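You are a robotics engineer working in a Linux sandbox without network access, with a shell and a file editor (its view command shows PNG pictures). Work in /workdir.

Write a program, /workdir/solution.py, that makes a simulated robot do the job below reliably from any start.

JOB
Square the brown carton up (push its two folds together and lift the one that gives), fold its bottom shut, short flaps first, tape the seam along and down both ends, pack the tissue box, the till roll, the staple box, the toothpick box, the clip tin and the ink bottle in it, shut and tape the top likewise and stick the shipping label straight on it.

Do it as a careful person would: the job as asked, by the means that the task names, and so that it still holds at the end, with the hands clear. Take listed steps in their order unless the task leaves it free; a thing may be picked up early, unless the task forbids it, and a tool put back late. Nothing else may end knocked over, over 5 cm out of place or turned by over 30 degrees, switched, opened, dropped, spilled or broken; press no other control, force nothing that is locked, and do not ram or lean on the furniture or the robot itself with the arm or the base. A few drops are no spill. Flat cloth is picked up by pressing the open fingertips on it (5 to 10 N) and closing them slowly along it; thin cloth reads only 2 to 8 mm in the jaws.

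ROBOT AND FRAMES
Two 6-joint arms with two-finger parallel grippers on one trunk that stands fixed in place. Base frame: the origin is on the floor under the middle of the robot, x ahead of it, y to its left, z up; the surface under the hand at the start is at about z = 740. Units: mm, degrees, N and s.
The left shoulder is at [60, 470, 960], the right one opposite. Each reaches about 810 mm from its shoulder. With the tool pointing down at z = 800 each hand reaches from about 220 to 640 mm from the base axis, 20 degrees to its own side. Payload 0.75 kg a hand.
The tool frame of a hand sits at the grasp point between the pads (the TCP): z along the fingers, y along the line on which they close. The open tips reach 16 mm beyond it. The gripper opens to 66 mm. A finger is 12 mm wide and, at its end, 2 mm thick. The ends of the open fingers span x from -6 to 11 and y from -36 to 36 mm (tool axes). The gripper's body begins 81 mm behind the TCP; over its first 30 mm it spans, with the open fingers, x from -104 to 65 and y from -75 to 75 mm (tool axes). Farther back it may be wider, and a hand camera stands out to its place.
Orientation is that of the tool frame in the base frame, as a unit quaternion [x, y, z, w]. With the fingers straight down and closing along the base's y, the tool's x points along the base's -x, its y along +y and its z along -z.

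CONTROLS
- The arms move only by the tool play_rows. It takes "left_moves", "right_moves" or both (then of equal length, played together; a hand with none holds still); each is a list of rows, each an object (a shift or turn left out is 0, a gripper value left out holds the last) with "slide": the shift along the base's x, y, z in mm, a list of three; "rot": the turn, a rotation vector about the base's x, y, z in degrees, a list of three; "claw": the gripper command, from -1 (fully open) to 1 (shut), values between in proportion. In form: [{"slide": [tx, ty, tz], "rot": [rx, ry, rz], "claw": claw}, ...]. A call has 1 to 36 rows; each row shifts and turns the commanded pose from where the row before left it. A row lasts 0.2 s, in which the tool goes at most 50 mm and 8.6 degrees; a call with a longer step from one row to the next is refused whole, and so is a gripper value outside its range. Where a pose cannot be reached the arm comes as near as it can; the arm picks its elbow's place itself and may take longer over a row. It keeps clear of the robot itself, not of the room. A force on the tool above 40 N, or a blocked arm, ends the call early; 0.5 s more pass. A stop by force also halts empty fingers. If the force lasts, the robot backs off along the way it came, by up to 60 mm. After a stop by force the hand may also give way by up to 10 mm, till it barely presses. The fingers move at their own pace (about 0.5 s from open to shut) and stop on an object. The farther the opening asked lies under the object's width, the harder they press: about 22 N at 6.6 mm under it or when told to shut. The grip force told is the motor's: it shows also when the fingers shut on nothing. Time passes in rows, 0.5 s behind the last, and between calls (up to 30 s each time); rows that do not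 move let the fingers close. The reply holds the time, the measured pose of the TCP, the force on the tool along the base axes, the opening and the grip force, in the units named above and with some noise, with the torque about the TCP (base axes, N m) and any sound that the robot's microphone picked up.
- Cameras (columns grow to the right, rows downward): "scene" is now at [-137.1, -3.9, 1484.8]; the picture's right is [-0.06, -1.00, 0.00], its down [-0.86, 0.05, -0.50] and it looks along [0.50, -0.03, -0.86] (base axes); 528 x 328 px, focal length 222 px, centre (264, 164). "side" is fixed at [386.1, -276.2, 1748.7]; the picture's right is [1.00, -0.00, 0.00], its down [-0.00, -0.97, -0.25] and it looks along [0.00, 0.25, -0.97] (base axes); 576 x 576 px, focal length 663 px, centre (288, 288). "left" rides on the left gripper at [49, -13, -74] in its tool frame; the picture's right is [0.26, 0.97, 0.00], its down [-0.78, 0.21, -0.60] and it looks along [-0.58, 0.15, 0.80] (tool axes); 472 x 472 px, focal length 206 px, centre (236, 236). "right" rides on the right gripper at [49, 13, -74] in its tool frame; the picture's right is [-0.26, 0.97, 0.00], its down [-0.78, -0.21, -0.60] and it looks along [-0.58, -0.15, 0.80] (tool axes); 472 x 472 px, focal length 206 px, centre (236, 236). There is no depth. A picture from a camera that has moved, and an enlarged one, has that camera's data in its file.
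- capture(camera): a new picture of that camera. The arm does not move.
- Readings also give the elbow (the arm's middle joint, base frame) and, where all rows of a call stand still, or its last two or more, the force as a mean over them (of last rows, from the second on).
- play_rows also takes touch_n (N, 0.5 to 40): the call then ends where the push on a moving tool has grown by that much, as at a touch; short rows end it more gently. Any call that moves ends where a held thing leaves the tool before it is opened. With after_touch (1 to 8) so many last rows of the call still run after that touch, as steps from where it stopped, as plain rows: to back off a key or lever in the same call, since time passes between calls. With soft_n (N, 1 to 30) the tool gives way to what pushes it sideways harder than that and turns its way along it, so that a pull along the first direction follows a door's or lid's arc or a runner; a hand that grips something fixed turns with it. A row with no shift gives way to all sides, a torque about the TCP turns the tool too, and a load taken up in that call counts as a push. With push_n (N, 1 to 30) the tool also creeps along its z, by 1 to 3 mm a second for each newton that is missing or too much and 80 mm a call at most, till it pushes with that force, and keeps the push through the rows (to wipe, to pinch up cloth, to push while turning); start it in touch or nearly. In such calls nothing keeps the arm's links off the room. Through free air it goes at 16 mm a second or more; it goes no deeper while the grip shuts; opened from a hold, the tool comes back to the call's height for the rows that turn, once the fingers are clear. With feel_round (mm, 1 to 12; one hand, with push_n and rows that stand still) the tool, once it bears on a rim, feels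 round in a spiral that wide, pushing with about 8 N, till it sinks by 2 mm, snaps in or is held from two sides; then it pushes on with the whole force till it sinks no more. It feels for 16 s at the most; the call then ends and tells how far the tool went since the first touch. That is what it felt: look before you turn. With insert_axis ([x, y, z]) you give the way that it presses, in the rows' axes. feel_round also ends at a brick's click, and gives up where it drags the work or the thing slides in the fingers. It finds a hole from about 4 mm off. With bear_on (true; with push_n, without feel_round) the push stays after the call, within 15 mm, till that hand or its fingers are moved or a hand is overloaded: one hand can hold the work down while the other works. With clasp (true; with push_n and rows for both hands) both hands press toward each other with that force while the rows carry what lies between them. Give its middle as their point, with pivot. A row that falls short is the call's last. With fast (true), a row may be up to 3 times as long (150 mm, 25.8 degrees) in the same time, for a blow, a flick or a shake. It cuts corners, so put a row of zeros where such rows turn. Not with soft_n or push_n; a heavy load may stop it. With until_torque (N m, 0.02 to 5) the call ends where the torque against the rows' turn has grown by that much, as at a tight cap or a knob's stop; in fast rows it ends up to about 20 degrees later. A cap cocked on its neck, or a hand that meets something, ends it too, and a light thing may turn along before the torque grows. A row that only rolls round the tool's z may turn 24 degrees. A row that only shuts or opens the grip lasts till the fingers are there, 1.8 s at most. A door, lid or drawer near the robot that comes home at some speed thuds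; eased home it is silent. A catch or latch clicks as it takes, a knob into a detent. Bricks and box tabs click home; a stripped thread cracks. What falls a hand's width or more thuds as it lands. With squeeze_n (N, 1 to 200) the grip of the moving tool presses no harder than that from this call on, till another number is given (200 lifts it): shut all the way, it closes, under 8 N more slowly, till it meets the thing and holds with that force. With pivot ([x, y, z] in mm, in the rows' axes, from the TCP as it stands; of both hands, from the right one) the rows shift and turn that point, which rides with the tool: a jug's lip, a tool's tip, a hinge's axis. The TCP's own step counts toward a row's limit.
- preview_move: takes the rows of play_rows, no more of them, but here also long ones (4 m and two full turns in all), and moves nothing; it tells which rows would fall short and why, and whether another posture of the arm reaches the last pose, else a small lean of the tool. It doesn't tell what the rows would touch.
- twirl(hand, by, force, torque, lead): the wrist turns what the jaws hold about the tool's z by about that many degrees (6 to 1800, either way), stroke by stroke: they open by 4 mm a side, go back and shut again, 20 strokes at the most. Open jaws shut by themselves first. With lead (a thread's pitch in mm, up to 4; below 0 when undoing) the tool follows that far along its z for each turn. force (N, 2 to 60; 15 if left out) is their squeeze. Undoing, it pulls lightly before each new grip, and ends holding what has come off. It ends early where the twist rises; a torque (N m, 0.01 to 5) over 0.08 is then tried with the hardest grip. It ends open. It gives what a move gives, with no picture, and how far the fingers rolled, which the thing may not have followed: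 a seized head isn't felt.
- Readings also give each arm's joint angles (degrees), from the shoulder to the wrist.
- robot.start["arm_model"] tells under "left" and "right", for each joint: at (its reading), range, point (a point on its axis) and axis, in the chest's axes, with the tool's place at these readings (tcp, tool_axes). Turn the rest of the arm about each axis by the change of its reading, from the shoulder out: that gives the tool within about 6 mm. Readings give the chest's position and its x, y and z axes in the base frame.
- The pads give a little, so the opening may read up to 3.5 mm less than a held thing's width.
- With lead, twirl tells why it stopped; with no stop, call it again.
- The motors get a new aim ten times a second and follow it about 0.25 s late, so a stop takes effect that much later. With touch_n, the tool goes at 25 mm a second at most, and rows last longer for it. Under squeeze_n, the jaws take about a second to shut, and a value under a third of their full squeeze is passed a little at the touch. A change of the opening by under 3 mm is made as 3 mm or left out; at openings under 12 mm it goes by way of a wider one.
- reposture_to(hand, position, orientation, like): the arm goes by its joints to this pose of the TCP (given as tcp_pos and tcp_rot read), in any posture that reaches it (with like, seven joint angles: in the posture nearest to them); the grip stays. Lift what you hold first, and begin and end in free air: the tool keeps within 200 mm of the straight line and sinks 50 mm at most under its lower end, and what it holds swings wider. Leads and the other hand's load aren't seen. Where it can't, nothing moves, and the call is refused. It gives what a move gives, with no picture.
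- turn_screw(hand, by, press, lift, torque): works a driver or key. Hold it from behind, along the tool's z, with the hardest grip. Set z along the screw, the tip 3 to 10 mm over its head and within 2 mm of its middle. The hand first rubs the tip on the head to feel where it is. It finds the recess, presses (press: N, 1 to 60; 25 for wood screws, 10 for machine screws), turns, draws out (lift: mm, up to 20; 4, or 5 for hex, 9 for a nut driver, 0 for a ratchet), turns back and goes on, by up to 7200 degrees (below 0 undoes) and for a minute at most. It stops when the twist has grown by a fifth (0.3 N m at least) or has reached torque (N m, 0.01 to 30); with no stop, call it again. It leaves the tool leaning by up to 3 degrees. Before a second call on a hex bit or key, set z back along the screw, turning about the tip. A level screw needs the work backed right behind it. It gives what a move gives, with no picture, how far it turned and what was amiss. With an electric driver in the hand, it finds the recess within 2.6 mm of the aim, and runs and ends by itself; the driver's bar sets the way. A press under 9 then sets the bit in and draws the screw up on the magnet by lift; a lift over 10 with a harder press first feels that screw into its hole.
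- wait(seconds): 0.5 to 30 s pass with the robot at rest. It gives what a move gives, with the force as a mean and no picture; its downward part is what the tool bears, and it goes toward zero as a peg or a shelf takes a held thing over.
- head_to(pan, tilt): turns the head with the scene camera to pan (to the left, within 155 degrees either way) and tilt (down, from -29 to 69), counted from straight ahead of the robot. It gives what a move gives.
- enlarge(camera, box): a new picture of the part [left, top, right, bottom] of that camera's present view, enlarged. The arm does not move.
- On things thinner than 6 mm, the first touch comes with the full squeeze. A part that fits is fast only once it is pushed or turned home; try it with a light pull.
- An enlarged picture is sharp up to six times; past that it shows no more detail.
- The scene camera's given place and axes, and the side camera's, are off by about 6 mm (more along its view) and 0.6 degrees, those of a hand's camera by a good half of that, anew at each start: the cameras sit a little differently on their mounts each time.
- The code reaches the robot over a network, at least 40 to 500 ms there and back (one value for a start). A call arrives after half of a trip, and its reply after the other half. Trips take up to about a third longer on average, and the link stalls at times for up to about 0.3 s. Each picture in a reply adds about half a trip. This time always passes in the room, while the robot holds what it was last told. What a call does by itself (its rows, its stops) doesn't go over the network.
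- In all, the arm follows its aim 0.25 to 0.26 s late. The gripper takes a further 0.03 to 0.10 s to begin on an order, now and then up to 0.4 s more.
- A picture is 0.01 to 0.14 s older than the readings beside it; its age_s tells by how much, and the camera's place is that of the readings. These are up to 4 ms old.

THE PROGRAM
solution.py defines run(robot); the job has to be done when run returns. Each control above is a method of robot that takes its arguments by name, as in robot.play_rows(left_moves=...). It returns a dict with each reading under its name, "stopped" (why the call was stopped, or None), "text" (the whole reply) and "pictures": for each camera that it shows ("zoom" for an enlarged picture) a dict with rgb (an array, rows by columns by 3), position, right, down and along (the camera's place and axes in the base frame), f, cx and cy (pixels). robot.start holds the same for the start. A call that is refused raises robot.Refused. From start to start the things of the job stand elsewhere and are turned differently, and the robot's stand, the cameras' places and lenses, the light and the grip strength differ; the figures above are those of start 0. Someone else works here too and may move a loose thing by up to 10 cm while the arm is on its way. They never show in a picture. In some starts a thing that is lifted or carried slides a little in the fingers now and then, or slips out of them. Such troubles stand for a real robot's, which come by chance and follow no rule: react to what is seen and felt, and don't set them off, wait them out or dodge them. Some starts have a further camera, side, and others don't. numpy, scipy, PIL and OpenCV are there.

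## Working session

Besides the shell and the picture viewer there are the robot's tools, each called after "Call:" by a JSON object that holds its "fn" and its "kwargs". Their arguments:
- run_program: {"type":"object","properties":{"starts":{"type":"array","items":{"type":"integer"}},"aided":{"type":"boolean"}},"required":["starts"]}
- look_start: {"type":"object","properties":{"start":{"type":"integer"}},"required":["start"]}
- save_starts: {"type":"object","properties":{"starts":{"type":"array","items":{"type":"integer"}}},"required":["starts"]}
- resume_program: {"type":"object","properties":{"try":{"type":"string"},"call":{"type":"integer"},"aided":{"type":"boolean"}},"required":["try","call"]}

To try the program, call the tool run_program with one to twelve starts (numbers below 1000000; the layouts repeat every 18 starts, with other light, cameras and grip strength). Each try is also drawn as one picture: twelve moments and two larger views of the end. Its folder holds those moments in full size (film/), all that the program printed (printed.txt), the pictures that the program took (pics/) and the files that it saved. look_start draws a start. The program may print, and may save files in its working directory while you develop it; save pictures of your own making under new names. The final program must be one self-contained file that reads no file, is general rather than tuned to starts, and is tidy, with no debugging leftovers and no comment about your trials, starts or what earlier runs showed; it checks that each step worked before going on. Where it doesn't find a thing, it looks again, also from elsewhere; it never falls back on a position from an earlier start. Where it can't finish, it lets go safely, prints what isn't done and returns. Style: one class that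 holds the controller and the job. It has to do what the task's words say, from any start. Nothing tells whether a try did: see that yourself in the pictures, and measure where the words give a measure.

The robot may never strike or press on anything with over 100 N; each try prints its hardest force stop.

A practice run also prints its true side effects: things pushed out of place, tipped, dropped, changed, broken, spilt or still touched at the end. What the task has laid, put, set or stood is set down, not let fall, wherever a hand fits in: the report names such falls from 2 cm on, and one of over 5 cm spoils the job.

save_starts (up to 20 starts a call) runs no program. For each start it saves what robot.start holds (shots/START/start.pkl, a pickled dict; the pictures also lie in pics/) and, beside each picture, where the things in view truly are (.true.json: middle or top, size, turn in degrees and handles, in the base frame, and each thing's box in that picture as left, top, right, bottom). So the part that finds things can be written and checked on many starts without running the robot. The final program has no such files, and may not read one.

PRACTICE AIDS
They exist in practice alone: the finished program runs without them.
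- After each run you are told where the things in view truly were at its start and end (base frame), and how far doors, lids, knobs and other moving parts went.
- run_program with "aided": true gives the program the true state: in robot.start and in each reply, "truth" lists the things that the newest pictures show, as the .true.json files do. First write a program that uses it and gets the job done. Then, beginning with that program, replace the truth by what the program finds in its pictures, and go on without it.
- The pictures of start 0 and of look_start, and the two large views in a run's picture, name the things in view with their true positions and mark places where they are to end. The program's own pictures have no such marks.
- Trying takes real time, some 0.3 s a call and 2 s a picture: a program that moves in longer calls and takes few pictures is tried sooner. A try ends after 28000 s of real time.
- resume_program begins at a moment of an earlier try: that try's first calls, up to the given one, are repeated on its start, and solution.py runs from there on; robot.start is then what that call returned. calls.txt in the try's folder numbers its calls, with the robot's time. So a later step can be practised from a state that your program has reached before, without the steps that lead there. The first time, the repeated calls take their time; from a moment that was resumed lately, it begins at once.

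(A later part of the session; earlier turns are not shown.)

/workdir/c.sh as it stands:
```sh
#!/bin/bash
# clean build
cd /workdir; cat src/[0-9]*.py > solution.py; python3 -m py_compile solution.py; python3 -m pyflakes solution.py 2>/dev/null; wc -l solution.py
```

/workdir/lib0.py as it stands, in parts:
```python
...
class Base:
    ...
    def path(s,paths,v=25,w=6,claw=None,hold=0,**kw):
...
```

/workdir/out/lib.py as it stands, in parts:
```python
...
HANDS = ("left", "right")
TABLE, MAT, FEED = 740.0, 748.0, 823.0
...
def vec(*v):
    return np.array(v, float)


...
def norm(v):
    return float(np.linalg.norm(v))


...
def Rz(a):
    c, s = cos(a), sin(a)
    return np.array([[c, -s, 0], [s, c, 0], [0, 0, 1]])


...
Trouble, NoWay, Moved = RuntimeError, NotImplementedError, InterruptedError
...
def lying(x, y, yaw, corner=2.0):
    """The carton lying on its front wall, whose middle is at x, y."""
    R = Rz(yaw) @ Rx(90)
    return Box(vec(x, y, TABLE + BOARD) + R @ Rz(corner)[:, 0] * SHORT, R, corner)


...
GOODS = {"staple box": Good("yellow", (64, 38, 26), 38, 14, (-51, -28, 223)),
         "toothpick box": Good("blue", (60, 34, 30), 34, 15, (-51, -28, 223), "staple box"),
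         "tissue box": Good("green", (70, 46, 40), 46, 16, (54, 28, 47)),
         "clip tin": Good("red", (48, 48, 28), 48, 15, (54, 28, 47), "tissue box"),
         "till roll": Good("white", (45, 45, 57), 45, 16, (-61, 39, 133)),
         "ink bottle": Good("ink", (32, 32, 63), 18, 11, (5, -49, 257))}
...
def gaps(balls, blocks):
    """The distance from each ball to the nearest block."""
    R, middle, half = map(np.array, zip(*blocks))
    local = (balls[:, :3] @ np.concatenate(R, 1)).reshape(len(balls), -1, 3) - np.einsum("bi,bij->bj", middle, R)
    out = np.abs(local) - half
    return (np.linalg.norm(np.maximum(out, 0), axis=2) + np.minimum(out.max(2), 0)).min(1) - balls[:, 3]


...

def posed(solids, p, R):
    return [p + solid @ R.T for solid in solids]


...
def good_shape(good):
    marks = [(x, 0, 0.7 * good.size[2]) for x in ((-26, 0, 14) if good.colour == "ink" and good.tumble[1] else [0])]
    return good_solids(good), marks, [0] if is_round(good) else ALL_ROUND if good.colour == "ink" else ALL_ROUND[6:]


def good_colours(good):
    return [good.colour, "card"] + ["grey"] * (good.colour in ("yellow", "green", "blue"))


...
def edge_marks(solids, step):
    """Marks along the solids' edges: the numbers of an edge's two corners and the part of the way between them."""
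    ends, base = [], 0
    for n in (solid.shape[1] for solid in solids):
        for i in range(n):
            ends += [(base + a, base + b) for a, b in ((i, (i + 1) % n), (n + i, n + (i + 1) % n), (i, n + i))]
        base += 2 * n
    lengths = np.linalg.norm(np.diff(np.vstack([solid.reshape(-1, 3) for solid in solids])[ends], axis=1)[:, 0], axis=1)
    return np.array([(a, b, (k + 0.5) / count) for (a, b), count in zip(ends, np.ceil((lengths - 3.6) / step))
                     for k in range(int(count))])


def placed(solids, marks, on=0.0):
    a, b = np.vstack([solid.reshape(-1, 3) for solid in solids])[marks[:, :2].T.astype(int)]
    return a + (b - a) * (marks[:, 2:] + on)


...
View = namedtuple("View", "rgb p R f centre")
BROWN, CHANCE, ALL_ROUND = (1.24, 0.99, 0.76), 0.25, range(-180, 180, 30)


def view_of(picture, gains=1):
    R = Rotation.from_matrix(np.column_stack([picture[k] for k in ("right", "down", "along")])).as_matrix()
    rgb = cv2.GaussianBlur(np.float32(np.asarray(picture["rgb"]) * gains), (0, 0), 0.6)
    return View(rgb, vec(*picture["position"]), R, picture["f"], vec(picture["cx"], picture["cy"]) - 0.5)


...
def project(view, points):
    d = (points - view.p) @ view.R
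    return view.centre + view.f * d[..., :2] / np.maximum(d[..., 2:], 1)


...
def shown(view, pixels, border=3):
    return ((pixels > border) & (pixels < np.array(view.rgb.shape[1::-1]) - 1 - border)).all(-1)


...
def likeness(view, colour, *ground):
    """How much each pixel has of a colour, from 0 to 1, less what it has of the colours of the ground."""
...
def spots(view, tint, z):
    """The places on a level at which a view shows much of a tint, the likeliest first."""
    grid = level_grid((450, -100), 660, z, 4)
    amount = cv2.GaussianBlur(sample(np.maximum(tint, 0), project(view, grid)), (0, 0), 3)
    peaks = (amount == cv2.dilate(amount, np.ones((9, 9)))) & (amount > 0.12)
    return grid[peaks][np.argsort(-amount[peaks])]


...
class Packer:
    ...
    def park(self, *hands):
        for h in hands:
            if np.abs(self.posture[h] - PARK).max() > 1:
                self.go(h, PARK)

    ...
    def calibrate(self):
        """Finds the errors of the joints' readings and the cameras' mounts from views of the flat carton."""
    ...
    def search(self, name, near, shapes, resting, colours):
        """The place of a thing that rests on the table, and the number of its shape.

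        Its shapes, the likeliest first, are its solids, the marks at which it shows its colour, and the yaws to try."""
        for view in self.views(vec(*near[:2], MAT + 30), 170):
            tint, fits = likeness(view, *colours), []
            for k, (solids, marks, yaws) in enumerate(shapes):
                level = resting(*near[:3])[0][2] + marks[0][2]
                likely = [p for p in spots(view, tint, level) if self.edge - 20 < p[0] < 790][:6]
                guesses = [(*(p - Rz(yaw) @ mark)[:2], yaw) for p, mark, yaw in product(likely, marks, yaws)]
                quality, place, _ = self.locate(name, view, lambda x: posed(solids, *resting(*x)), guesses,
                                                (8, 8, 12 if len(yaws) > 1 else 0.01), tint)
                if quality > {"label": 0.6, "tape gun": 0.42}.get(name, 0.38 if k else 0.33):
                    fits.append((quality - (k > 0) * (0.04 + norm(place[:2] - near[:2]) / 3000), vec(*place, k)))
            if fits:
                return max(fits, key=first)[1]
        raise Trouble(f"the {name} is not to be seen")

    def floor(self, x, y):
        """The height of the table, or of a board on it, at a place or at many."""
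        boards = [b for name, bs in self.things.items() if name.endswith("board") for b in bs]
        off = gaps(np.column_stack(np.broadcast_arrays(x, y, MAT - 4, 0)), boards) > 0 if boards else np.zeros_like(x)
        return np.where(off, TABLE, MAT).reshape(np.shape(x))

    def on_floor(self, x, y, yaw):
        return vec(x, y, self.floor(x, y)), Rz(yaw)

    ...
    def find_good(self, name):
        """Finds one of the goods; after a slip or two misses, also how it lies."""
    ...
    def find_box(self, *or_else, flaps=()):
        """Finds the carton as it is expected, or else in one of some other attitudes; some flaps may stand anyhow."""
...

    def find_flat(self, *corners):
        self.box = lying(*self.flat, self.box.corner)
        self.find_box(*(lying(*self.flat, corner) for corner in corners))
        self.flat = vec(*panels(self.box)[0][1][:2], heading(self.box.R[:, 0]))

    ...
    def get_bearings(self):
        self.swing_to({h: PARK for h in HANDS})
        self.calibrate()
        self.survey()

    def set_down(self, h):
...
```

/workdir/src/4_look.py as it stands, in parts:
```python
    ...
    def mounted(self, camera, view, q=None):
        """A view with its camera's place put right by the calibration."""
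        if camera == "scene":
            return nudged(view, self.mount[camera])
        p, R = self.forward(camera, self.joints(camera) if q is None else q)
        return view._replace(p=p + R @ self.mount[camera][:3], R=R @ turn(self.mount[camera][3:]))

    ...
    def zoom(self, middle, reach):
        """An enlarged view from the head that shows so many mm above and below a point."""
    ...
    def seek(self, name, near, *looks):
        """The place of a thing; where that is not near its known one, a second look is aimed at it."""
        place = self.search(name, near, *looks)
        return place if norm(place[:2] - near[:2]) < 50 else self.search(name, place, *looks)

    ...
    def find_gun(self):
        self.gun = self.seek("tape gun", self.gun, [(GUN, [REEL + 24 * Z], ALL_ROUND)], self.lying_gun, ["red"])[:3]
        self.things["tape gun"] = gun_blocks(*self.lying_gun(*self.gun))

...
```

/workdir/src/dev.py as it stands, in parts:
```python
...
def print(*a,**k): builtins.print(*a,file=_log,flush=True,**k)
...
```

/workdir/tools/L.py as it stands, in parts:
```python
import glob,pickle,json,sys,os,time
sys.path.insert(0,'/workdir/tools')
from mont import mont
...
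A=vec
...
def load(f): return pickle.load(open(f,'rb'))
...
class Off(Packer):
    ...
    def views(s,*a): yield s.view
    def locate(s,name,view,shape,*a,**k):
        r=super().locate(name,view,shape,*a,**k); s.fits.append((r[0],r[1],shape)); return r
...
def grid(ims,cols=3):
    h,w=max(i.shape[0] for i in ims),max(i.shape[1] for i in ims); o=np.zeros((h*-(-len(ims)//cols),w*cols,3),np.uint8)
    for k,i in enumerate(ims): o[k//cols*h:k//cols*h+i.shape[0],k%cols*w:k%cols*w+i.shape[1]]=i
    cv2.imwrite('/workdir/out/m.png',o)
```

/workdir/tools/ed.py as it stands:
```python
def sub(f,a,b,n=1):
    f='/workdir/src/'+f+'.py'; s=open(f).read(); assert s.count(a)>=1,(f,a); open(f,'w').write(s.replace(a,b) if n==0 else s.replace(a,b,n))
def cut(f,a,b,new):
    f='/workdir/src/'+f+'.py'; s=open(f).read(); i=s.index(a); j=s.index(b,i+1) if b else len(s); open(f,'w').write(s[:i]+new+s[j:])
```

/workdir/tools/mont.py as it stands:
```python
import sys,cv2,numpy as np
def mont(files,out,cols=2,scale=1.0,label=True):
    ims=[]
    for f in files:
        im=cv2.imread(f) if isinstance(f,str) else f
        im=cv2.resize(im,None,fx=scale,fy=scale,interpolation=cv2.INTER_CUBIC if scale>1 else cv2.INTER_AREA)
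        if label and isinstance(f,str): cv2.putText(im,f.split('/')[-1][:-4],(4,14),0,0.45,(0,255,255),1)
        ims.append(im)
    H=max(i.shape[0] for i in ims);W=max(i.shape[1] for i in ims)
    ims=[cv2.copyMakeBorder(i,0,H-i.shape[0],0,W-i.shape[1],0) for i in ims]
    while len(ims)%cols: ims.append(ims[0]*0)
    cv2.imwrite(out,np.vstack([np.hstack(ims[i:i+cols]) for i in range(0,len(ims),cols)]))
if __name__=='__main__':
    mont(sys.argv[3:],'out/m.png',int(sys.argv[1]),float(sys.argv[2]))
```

View /workdir/out/m.png

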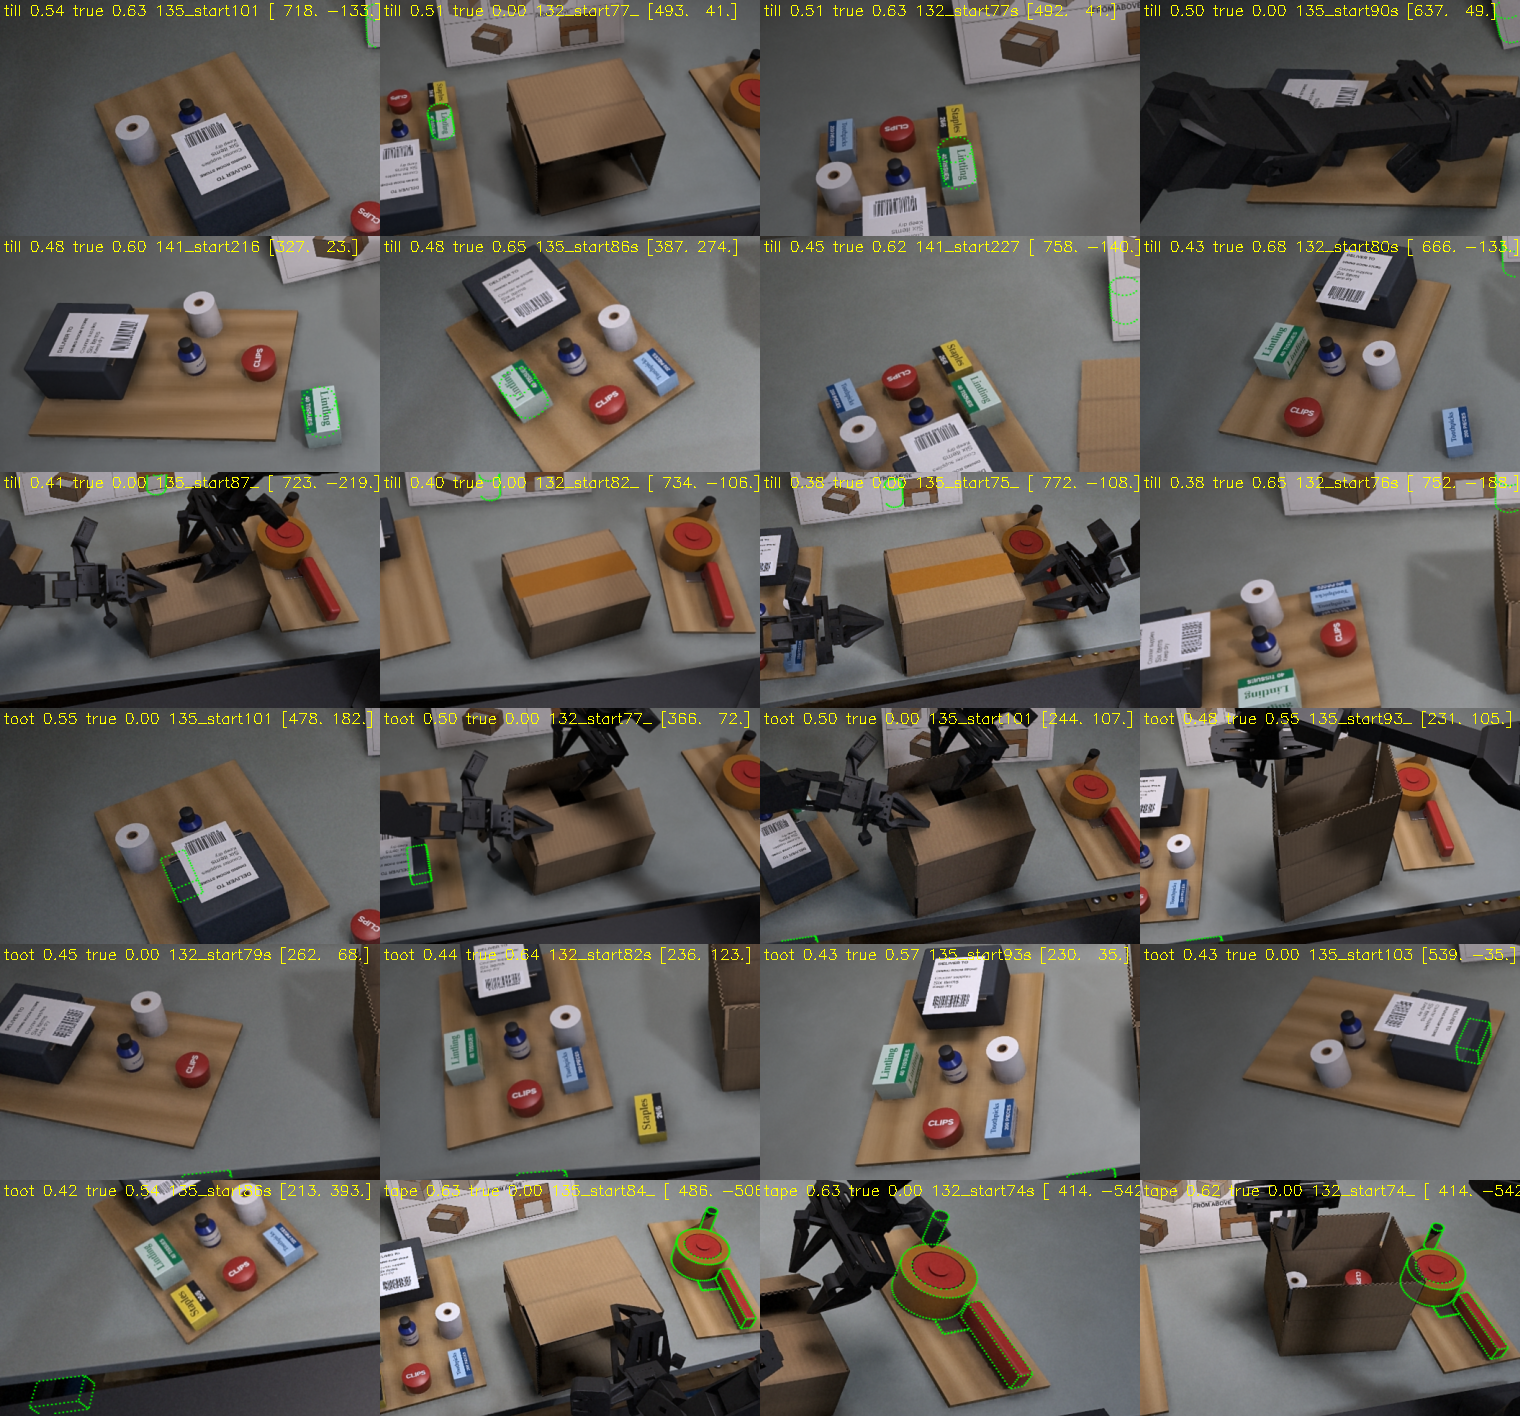

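```bash
cd /workdir; cat > /tmp/t4.py <<'EOF'
import sys; sys.path.insert(0,'/workdir/tools')
from ed import *
sub('2_sight','def posed(solids','''def corners(solids):
    return np.vstack([solid.reshape(-1, 3) for solid in solids])


def posed(solids''')
sub('2_sight','np.diff(np.vstack([solid.reshape(-1, 3) for solid in solids])[ends]','np.diff(corners(solids)[ends]')
sub('2_sight','a, b = np.vstack([solid.reshape(-1, 3) for solid in solids])[marks','a, b = corners(solids)[marks')
sub('2_sight','BROWN, CHANCE, ALL_ROUND = (1.24, 0.99, 0.76), 0.25, range(-180, 180, 30)\n','''BROWN, ALL_ROUND = (1.24, 0.99, 0.76), range(-180, 180, 30)
# How well any shape fits by chance, and how well those must fit that are easily mistaken.
CHANCE, ENOUGH = 0.25, {"label": 0.55, "tape gun": 0.42, "till roll": 0.42}
''')
cut('4_look','        for view in self.views(vec(*near[:2], MAT + 30), 170):','    def floor(','''        for view in self.views(vec(*near[:2], MAT + 30), 170):
            tint, fits = likeness(view, *colours), []
            for k, (solids, marks, yaws) in enumerate(shapes):
                level = resting(*near[:3])[0][2] + marks[0][2]
                for spot in [p for p in spots(view, tint, level) if self.edge - 20 < p[0] < 790][:20]:
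                    guesses = [(*(spot - Rz(yaw) @ mark)[:2], yaw) for mark, yaw in product(marks, yaws)]
                    quality, place, _ = self.locate(name, view, lambda x: posed(solids, *resting(*x)), guesses,
                                                    (8, 8, 12 if len(yaws) > 1 else 0.01), tint)
                    enough = ENOUGH.get(name, 0.38 if k else 0.33)
                    if quality > enough and self.plausible(name, view, corners(posed(solids, *resting(*place)))):
                        fits.append((quality - 0.04 * (k > 0) - norm(place[:2] - near[:2]) / 3000, vec(*place, k)))
            if fits:
                return max(fits, key=first)[1]
        raise Trouble(f"the {name} is not to be seen")

    def plausible(self, name, view, points):
        """Whether a thing with these corners is wholly in a view, on the table and not inside another."""
        middle, blocks = points.mean(0), [b for other, bs in self.things.items() if other != name for b in bs]
        return (shown(view, project(view, points)).all() and middle[0] > self.edge - 5
                and gaps(np.array([(*middle, 5)]), blocks)[0] > 0)

''')
sub('4_look','''    def find_flat(self, *corners):
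        self.box = lying(*self.flat, self.box.corner)
        self.find_box(*(lying(*self.flat, corner) for corner in corners))''','''    def find_flat(self, *or_else):
        self.box = lying(*self.flat, self.box.corner)
        self.find_box(*(lying(*self.flat, corner) for corner in or_else))''')
sub('9_label','''        self.calibrate()
''','''        self.calibrate()
        self.park(*HANDS)
''')
EOF
python3 /tmp/t4.py; cat > tools/goodq.py <<'EOF'
from L import *
from multiprocessing import Pool
import random
def job(f):
    o=Off(f); name=o.args[0]
    t=next((t for t in o.d['truth'] or [] if t['name']=={'label':'shipping label','tape gun':'red tape gun'}.get(name,name)),None)
    if not t: return None
    tp=A(*t['centre'])
    uv=project(o.view,tp)
    if abs(uv-(264,164)).max()>130 or o.view.f<700: return None
    o.seek=lambda name,near,*l:setattr(o,'res',o.search(name,near,*l)) or o.res
    try: {'label':o.find_label,'tape gun':o.find_gun}.get(name,lambda:o.find_good(name))(); p=o.res
    except Trouble: p=None
    good=[q for q,x,_ in o.fits if x is not None and norm(x[:2]-tp[:2])<14]
    return name,f,max(good+[0]),None if p is None else norm(p[:2]-tp[:2])
if __name__=='__main__':
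    fs=sorted(f for r in sys.argv[1:] for f in glob.glob(f'/workdir/runs/{r}_*/v_*_seek.pkl'))
    with Pool(2) as P: R=[r for r in P.map(job,fs,8) if r]
    for name in list(GOODS)+['label','tape gun']:
        r=[x for x in R if x[0]==name]; print(name,len(r),'true',(np.percentile([x[2] for x in r],(0,1,5,20,50))*100).round())
        for x in r:
            if x[3] is None or x[3]>14: print('    ',x[1][14:],'%.2f'%x[2],x[3])
EOF
cd tools; time timeout 570 python3 goodq.py 132 135 141
```

```text
staple box 66 true [ 0.  0. 42. 51. 56.]
     135_start101/v_0357_seek.pkl 0.00 14.573291467564419
     135_start101/v_0401_seek.pkl 0.00 14.647620484741942
toothpick box 103 true [42. 47. 49. 55. 61.]
tissue box 143 true [37. 37. 39. 43. 49.]
clip tin 185 true [46. 47. 48. 50. 53.]
till roll 220 true [50. 51. 52. 58. 63.]
ink bottle 259 true [41. 42. 44. 50. 53.]
label 63 true [62. 62. 62. 65. 67.]
tape gun 89 true [54. 55. 56. 58. 60.]
     135_start90/v_0052_seek.pkl 0.59 None
     141_start216/v_0054_seek.pkl 0.60 None
real	2m7.772s
user	4m11.101s
sys	0m1.022s
```

```bash
cd /workdir/tools; grep -n "def plausible" -A6 ../src/4_look.py; cat > t1.py <<'EOF'
from L import *
o=Off(sorted(glob.glob('/workdir/runs/141_start227/v_*seek.pkl'))[-1])
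def pic(f,o):
    j=json.load(open(f[:-4]+'.json')); j['rgb']=cv2.imread(f)[:,:,::-1]
    return o.mounted('scene',view_of(j,o.gains['scene']))
o2=[x for x in map(Off,sorted(glob.glob('/workdir/runs/141_start216/v_*seek.pkl'))[:9]) if x.args[0]=='till roll'][0]
ims=[]
for oo,f in [(o,f) for f in sorted(glob.glob('/workdir/runs/141_start227/pics/*zoom.png'))[-5:]]+[(o2,f'/workdir/runs/140_start216/pics/0{k}_zoom.png') for k in (81,82,83,84,86)]+[(o,f'/workdir/runs/140_start227/pics/{k}_zoom.png') for k in (694,703,704,705,712,713)]:
    oo.view=pic(f,oo); oo.fits=[]; g=GOODS['till roll']
    try: p=oo.search('till roll',oo.goods['till roll'],[good_shape(g)],oo.on_floor,good_colours(g))
    except Trouble: p=None
    print(f[14:],p,[(round(q,2),x[:2].round()) for q,x,_ in sorted(oo.fits,key=lambda a:-a[0])[:3]])
for f in('135_start90/v_0052_seek.pkl','141_start216/v_0054_seek.pkl'):
    o=Off('/workdir/runs/'+f)
    try:o.find_gun()
    except Trouble: pass
    ims.append(o.pic())
grid(ims,2)
EOF
python3 t1.py
```

```text
148:    def plausible(self, name, view, points):
149-        """Whether a thing with these corners is wholly in a view, on the table and not inside another."""
150-        middle, blocks = points.mean(0), [b for other, bs in self.things.items() if other != name for b in bs]
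151-        return (shown(view, project(view, points)).all() and middle[0] > self.edge - 5
152-                and gaps(np.array([(*middle, 5)]), blocks)[0] > 0)
153-
154-    def floor(self, x, y):
141_start227/pics/076_zoom.png [528.  237.4  -0.    0. ] [(0.61, array([ 765., -140.])), (0.6, array([528., 237.])), (0.27, array([590.,  98.]))]
141_start227/pics/077_zoom.png None [(0.31, array([ 754., -140.])), (0.22, array([591.,  99.])), (0.03, array([ 745., -280.]))]
141_start227/pics/078_zoom.png [527.9 237.3  -0.    0. ] [(0.59, array([528., 237.])), (0.36, array([580.,  90.])), (0.29, array([ 752., -140.]))]
141_start227/pics/079_zoom.png [528.3 237.6   0.    0. ] [(0.58, array([528., 238.])), (0.33, array([ 791., -143.])), (0.33, array([578.,  92.]))]
141_start227/pics/080_zoom.png None [(0.31, array([ 754., -139.])), (0.23, array([ 682., -132.])), (0.22, array([ 718., -366.]))]
140_start216/pics/081_zoom.png [524.8 182.1   0.    0. ] [(0.54, array([525., 182.])), (0.29, array([616.,  43.])), (0.11, array([377., 194.]))]
140_start216/pics/082_zoom.png [524.9 182.1  -0.    0. ] [(0.57, array([525., 182.])), (0.31, array([657.,  48.])), (0.29, array([616.,  43.]))]
140_start216/pics/083_zoom.png [524.9 182.2  -0.    0. ] [(0.58, array([525., 182.])), (0.33, array([624.,  44.])), (0.32, array([663.,  49.]))]
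140_start216/pics/084_zoom.png [524.8 182.1  -0.    0. ] [(0.58, array([525., 182.])), (0.3, array([658.,  48.])), (0.3, array([609.,  43.]))]
140_start216/pics/086_zoom.png None [(0.28, array([ 761., -171.])), (0.25, array([ 658., -166.])), (0.23, array([ 681., -122.]))]
140_start227/pics/694_zoom.png None [(0.19, array([ 773., -165.])), (0.17, array([ 742., -302.])), (0.16, array([ 720., -513.]))]
140_start227/pics/703_zoom.png None [(0.2, array([ 774., -165.])), (0.16, array([ 742., -302.])), (0.16, array([ 712., -521.]))]
140_start227/pics/704_zoom.png None [(0.33, array([ 754., -140.])), (0.24, array([ 732., -309.])), (0.23, array([ 719., -367.]))]
140_start227/pics/705_zoom.png [527.7 237.5  -0.    0. ] [(0.62, array([528., 238.])), (0.53, array([ 718., -135.])), (0.0, array([474., 144.]))]
140_start227/pics/712_zoom.png None [(0.32, array([ 753., -140.])), (0.28, array([ 733., -311.])), (0.24, array([ 718., -367.]))]
140_start227/pics/713_zoom.png None [(0.29, array([ 759., -140.])), (0.13, array([ 719., -523.]))]
```

View /workdir/out/m.png

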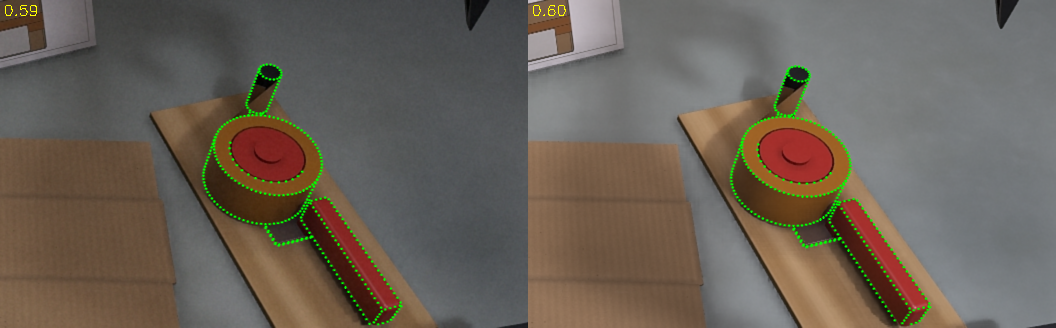

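```bash
cd /workdir; cat > /tmp/t5.py <<'EOF'
import sys; sys.path.insert(0,'/workdir/tools')
from ed import *
sub('4_look','is wholly in a view, on','is well within a view, on')
sub('4_look','project(view, points)).all() and','project(view, points)).mean() > 0.9 and')
EOF
python3 /tmp/t5.py; cat src/[0-9]*.py > solution.py; cat >> solution.py <<'EOF'
def run(robot):
    print({k:v for k,v in robot.start.items() if k.startswith('left') or k in('stopped',)})
    print(robot.start['text'][:600])
    for c in('scene','side'):
        try:
            v=view_of(robot.capture(camera=c)['pictures'][c]); at=project(v,vec(550,145,823)); h=(v.centre+.5)/5
            robot.enlarge(camera=c,box=[int(x) for x in(*(at-h),*(at+h))])
        except Exception as e: print(e)
    robot.capture(camera='left')
    robot.head_to(pan=120,tilt=-20)
EOF
```

```text
(no output)
```

Call:
{"fn": "resume_program", "kwargs": {"try": "138_start206", "call": 866}}

```text
start 206: the program ran to its end; ended at 1540 s after 6 calls; force stops 0; side effects: tc label is still touched; picture: runs/142_start206/film.png
truly, at the start (base frame, mm): brown carton middle [491.0, -125.0, 742.0], turned -94.0 degrees; tissue box middle [524.0, 239.0, 768.0], turned -23.0 degrees; brown carton inside top [447.0, -122.0, 823.0], turned -94.0 degrees; till roll middle [465.0, 95.0, 776.0], turned -113.0 degrees; staple box middle [435.0, 276.0, 761.0], turned -23.0 degrees; toothpick box middle [375.0, 132.0, 763.0], turned -23.0 degrees; clip tin middle [405.0, 204.0, 762.0], turned -113.0 degrees; ink bottle middle [495.0, 167.0, 779.0], turned -113.0 degrees; shipping label middle [601.0, 123.0, 823.0], turned -113.0 degrees; brown carton left bottom flap middle [406.0, -95.0, 748.0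], turned to 0.0 degrees (shut 90.0, open 0.0); brown carton front bottom flap middle [400.0, -120.0, 742.0], turned to 0.0 degrees (shut 90.0, open 0.0); brown carton back bottom flap middle [390.0, -279.0, 751.0], turned to 0.0 degrees (shut 90.0, open 0.0); brown carton left wall middle [493.0, -100.0, 748.0], turned to 2.0 degrees (shut 90.0, open 0.0); goods board middle [527.0, 154.0, 744.0], turned -113.0 degrees; brown carton back wall middle [481.0, -285.0, 751.0], turned to 178.0 degrees (shut 90.0, open 0.0); label feeder middle [625.0, 113.0, 785.0], turned -113.0 degrees
truly, at the end (base frame, mm): brown carton middle [466.0, -200.0, 792.0], turned -83.0 degrees; shipping label middle [602.0, 121.0, 830.0], turned -113.0 degrees; label feeder middle [626.0, 113.0, 785.0], turned -113.0 degrees; goods board middle [527.0, 154.0, 744.0], turned -112.0 degrees; brown carton left wall middle [372.0, -107.0, 792.0], turned to 88.1 degrees (shut 90.0, open 0.0); red tape gun middle [404.0, -491.0, 777.0], turned -6.0 degrees; brown carton left top flap middle [378.0, -147.0, 839.0], turned to 90.0 degrees (shut 90.0, open 0.0); tape gun board middle [421.0, -496.0, 744.0], turned -97.0 degrees; brown carton right top flap middle [392.0, -278.0, 839.0], turned to 90.0 degrees (shut 90.0, open 0.0); brown carton right wall middle [398.0, -319.0, 792.0], turned to 88.1 degrees (shut 90.0, open 0.0); brown carton front top flap middle [426.0, -205.0, 843.0], turned to 90.2 degrees (shut 90.0, open 0.0); brown carton back top flap middle [345.0, -220.0, 843.0], turned to 90.3 degrees (shut 90.0, open 0.0); brown carton back wall middle [304.0, -225.0, 792.0], turned to 91.9 degrees (shut 90.0, open 0.0)
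truly, parts that move: brown carton left bottom flap turns from 90 (shut) to 0 (open) degrees: 0 at the start, 0 to 0 on the way, 0 at the end; brown carton front bottom flap turns from 90 (shut) to 0 (open) degrees: 0 at the start, 0 to 0 on the way, 0 at the end; brown carton back bottom flap turns from 90 (shut) to 0 (open) degrees: 0 at the start, 0 to 0 on the way, 0 at the end; brown carton left wall turns from 90 (shut) to 0 (open) degrees: 2 at the start, 2 to 88.1 on the way, 88.1 at the end; brown carton back wall turns from 90 (shut) to 0 (open) degrees: 178 at the start, 91.9 to 178 on the way, 91.9 at the end; brown carton right top flap turns from 90 (shut) to 0 (open) degrees: 90 at the start, 90 to 90 on the way, 90 at the end; brown carton right wall turns from 90 (shut) to 0 (open) degrees: 88.1 at the start, 88.1 to 88.1 on the way, 88.1 at the end; brown carton back top flap turns from 90 (shut) to 0 (open) degrees: 90.3 at the start, 90.3 to 90.3 on the way, 90.3 at the end
{'stopped': None, 'left_tcp_pos': [541.3, 119.0, 839.7], 'left_tcp_rot': [-0.408, 0.666, -0.529, 0.332], 'left_wrist_force': [-12.8, 4.1, 21.2], 'left_ft_torque': [0.16, 0.25, -0.11], 'left_opening': 18.3, 'left_gripper_force': 0.1, 'left_joint angles': [40.8, 42.9, 0.0, 105.6, -160.7, 47.0, -100.8], 'left_elbow': [247.9, 308.0, 1139.0], "left joints allow a turn about the tool's z of": [70.0, -270.0]}
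clock: 1534.7
left_tcp_pos: [541.3, 119.0, 839.7]
left_tcp_rot: [-0.408, 0.666, -0.529, 0.332]
left_wrist_force: [-12.8, 4.1, 21.2]
left_ft_torque: [0.16, 0.25, -0.11]
left_opening: 18.3
left_gripper_force: 0.1
left_joint angles: [40.8, 42.9, 0.0, 105.6, -160.7, 47.0, -100.8]
left_elbow: [247.9, 308.0, 1139.0]
right_tcp_pos: [319.5, -546.6, 1060.5]
right_tcp_rot: [0.128, 0.991, -0.03, -0.002]
right_wrist_force: [2.0, 0.9, -0.3]
right_ft_torque: [0.04, -0.08, 0.13]
right_opening: 65.7
right_gripper_force: 0.0
right_joint angles: [-13.9, -16.9, 0.0, 107.7, -3.4, 89.0, 0.8]
right_elbow: [31.0, -4
```

```bash
cd /workdir; ./c.sh; r=$(ls runs | tail -1); ls runs/$r/pics; python3 tools/mont.py 3 1 runs/$r/pics/*zoom.png $(ls runs/$r/pics/*left.png | tail -1)
```

```text
2260 solution.py
933_scene.json
933_scene.png
934_zoom.json
934_zoom.png
935_side.json
935_side.png
936_zoom.json
936_zoom.png
937_left.json
937_left.png
```

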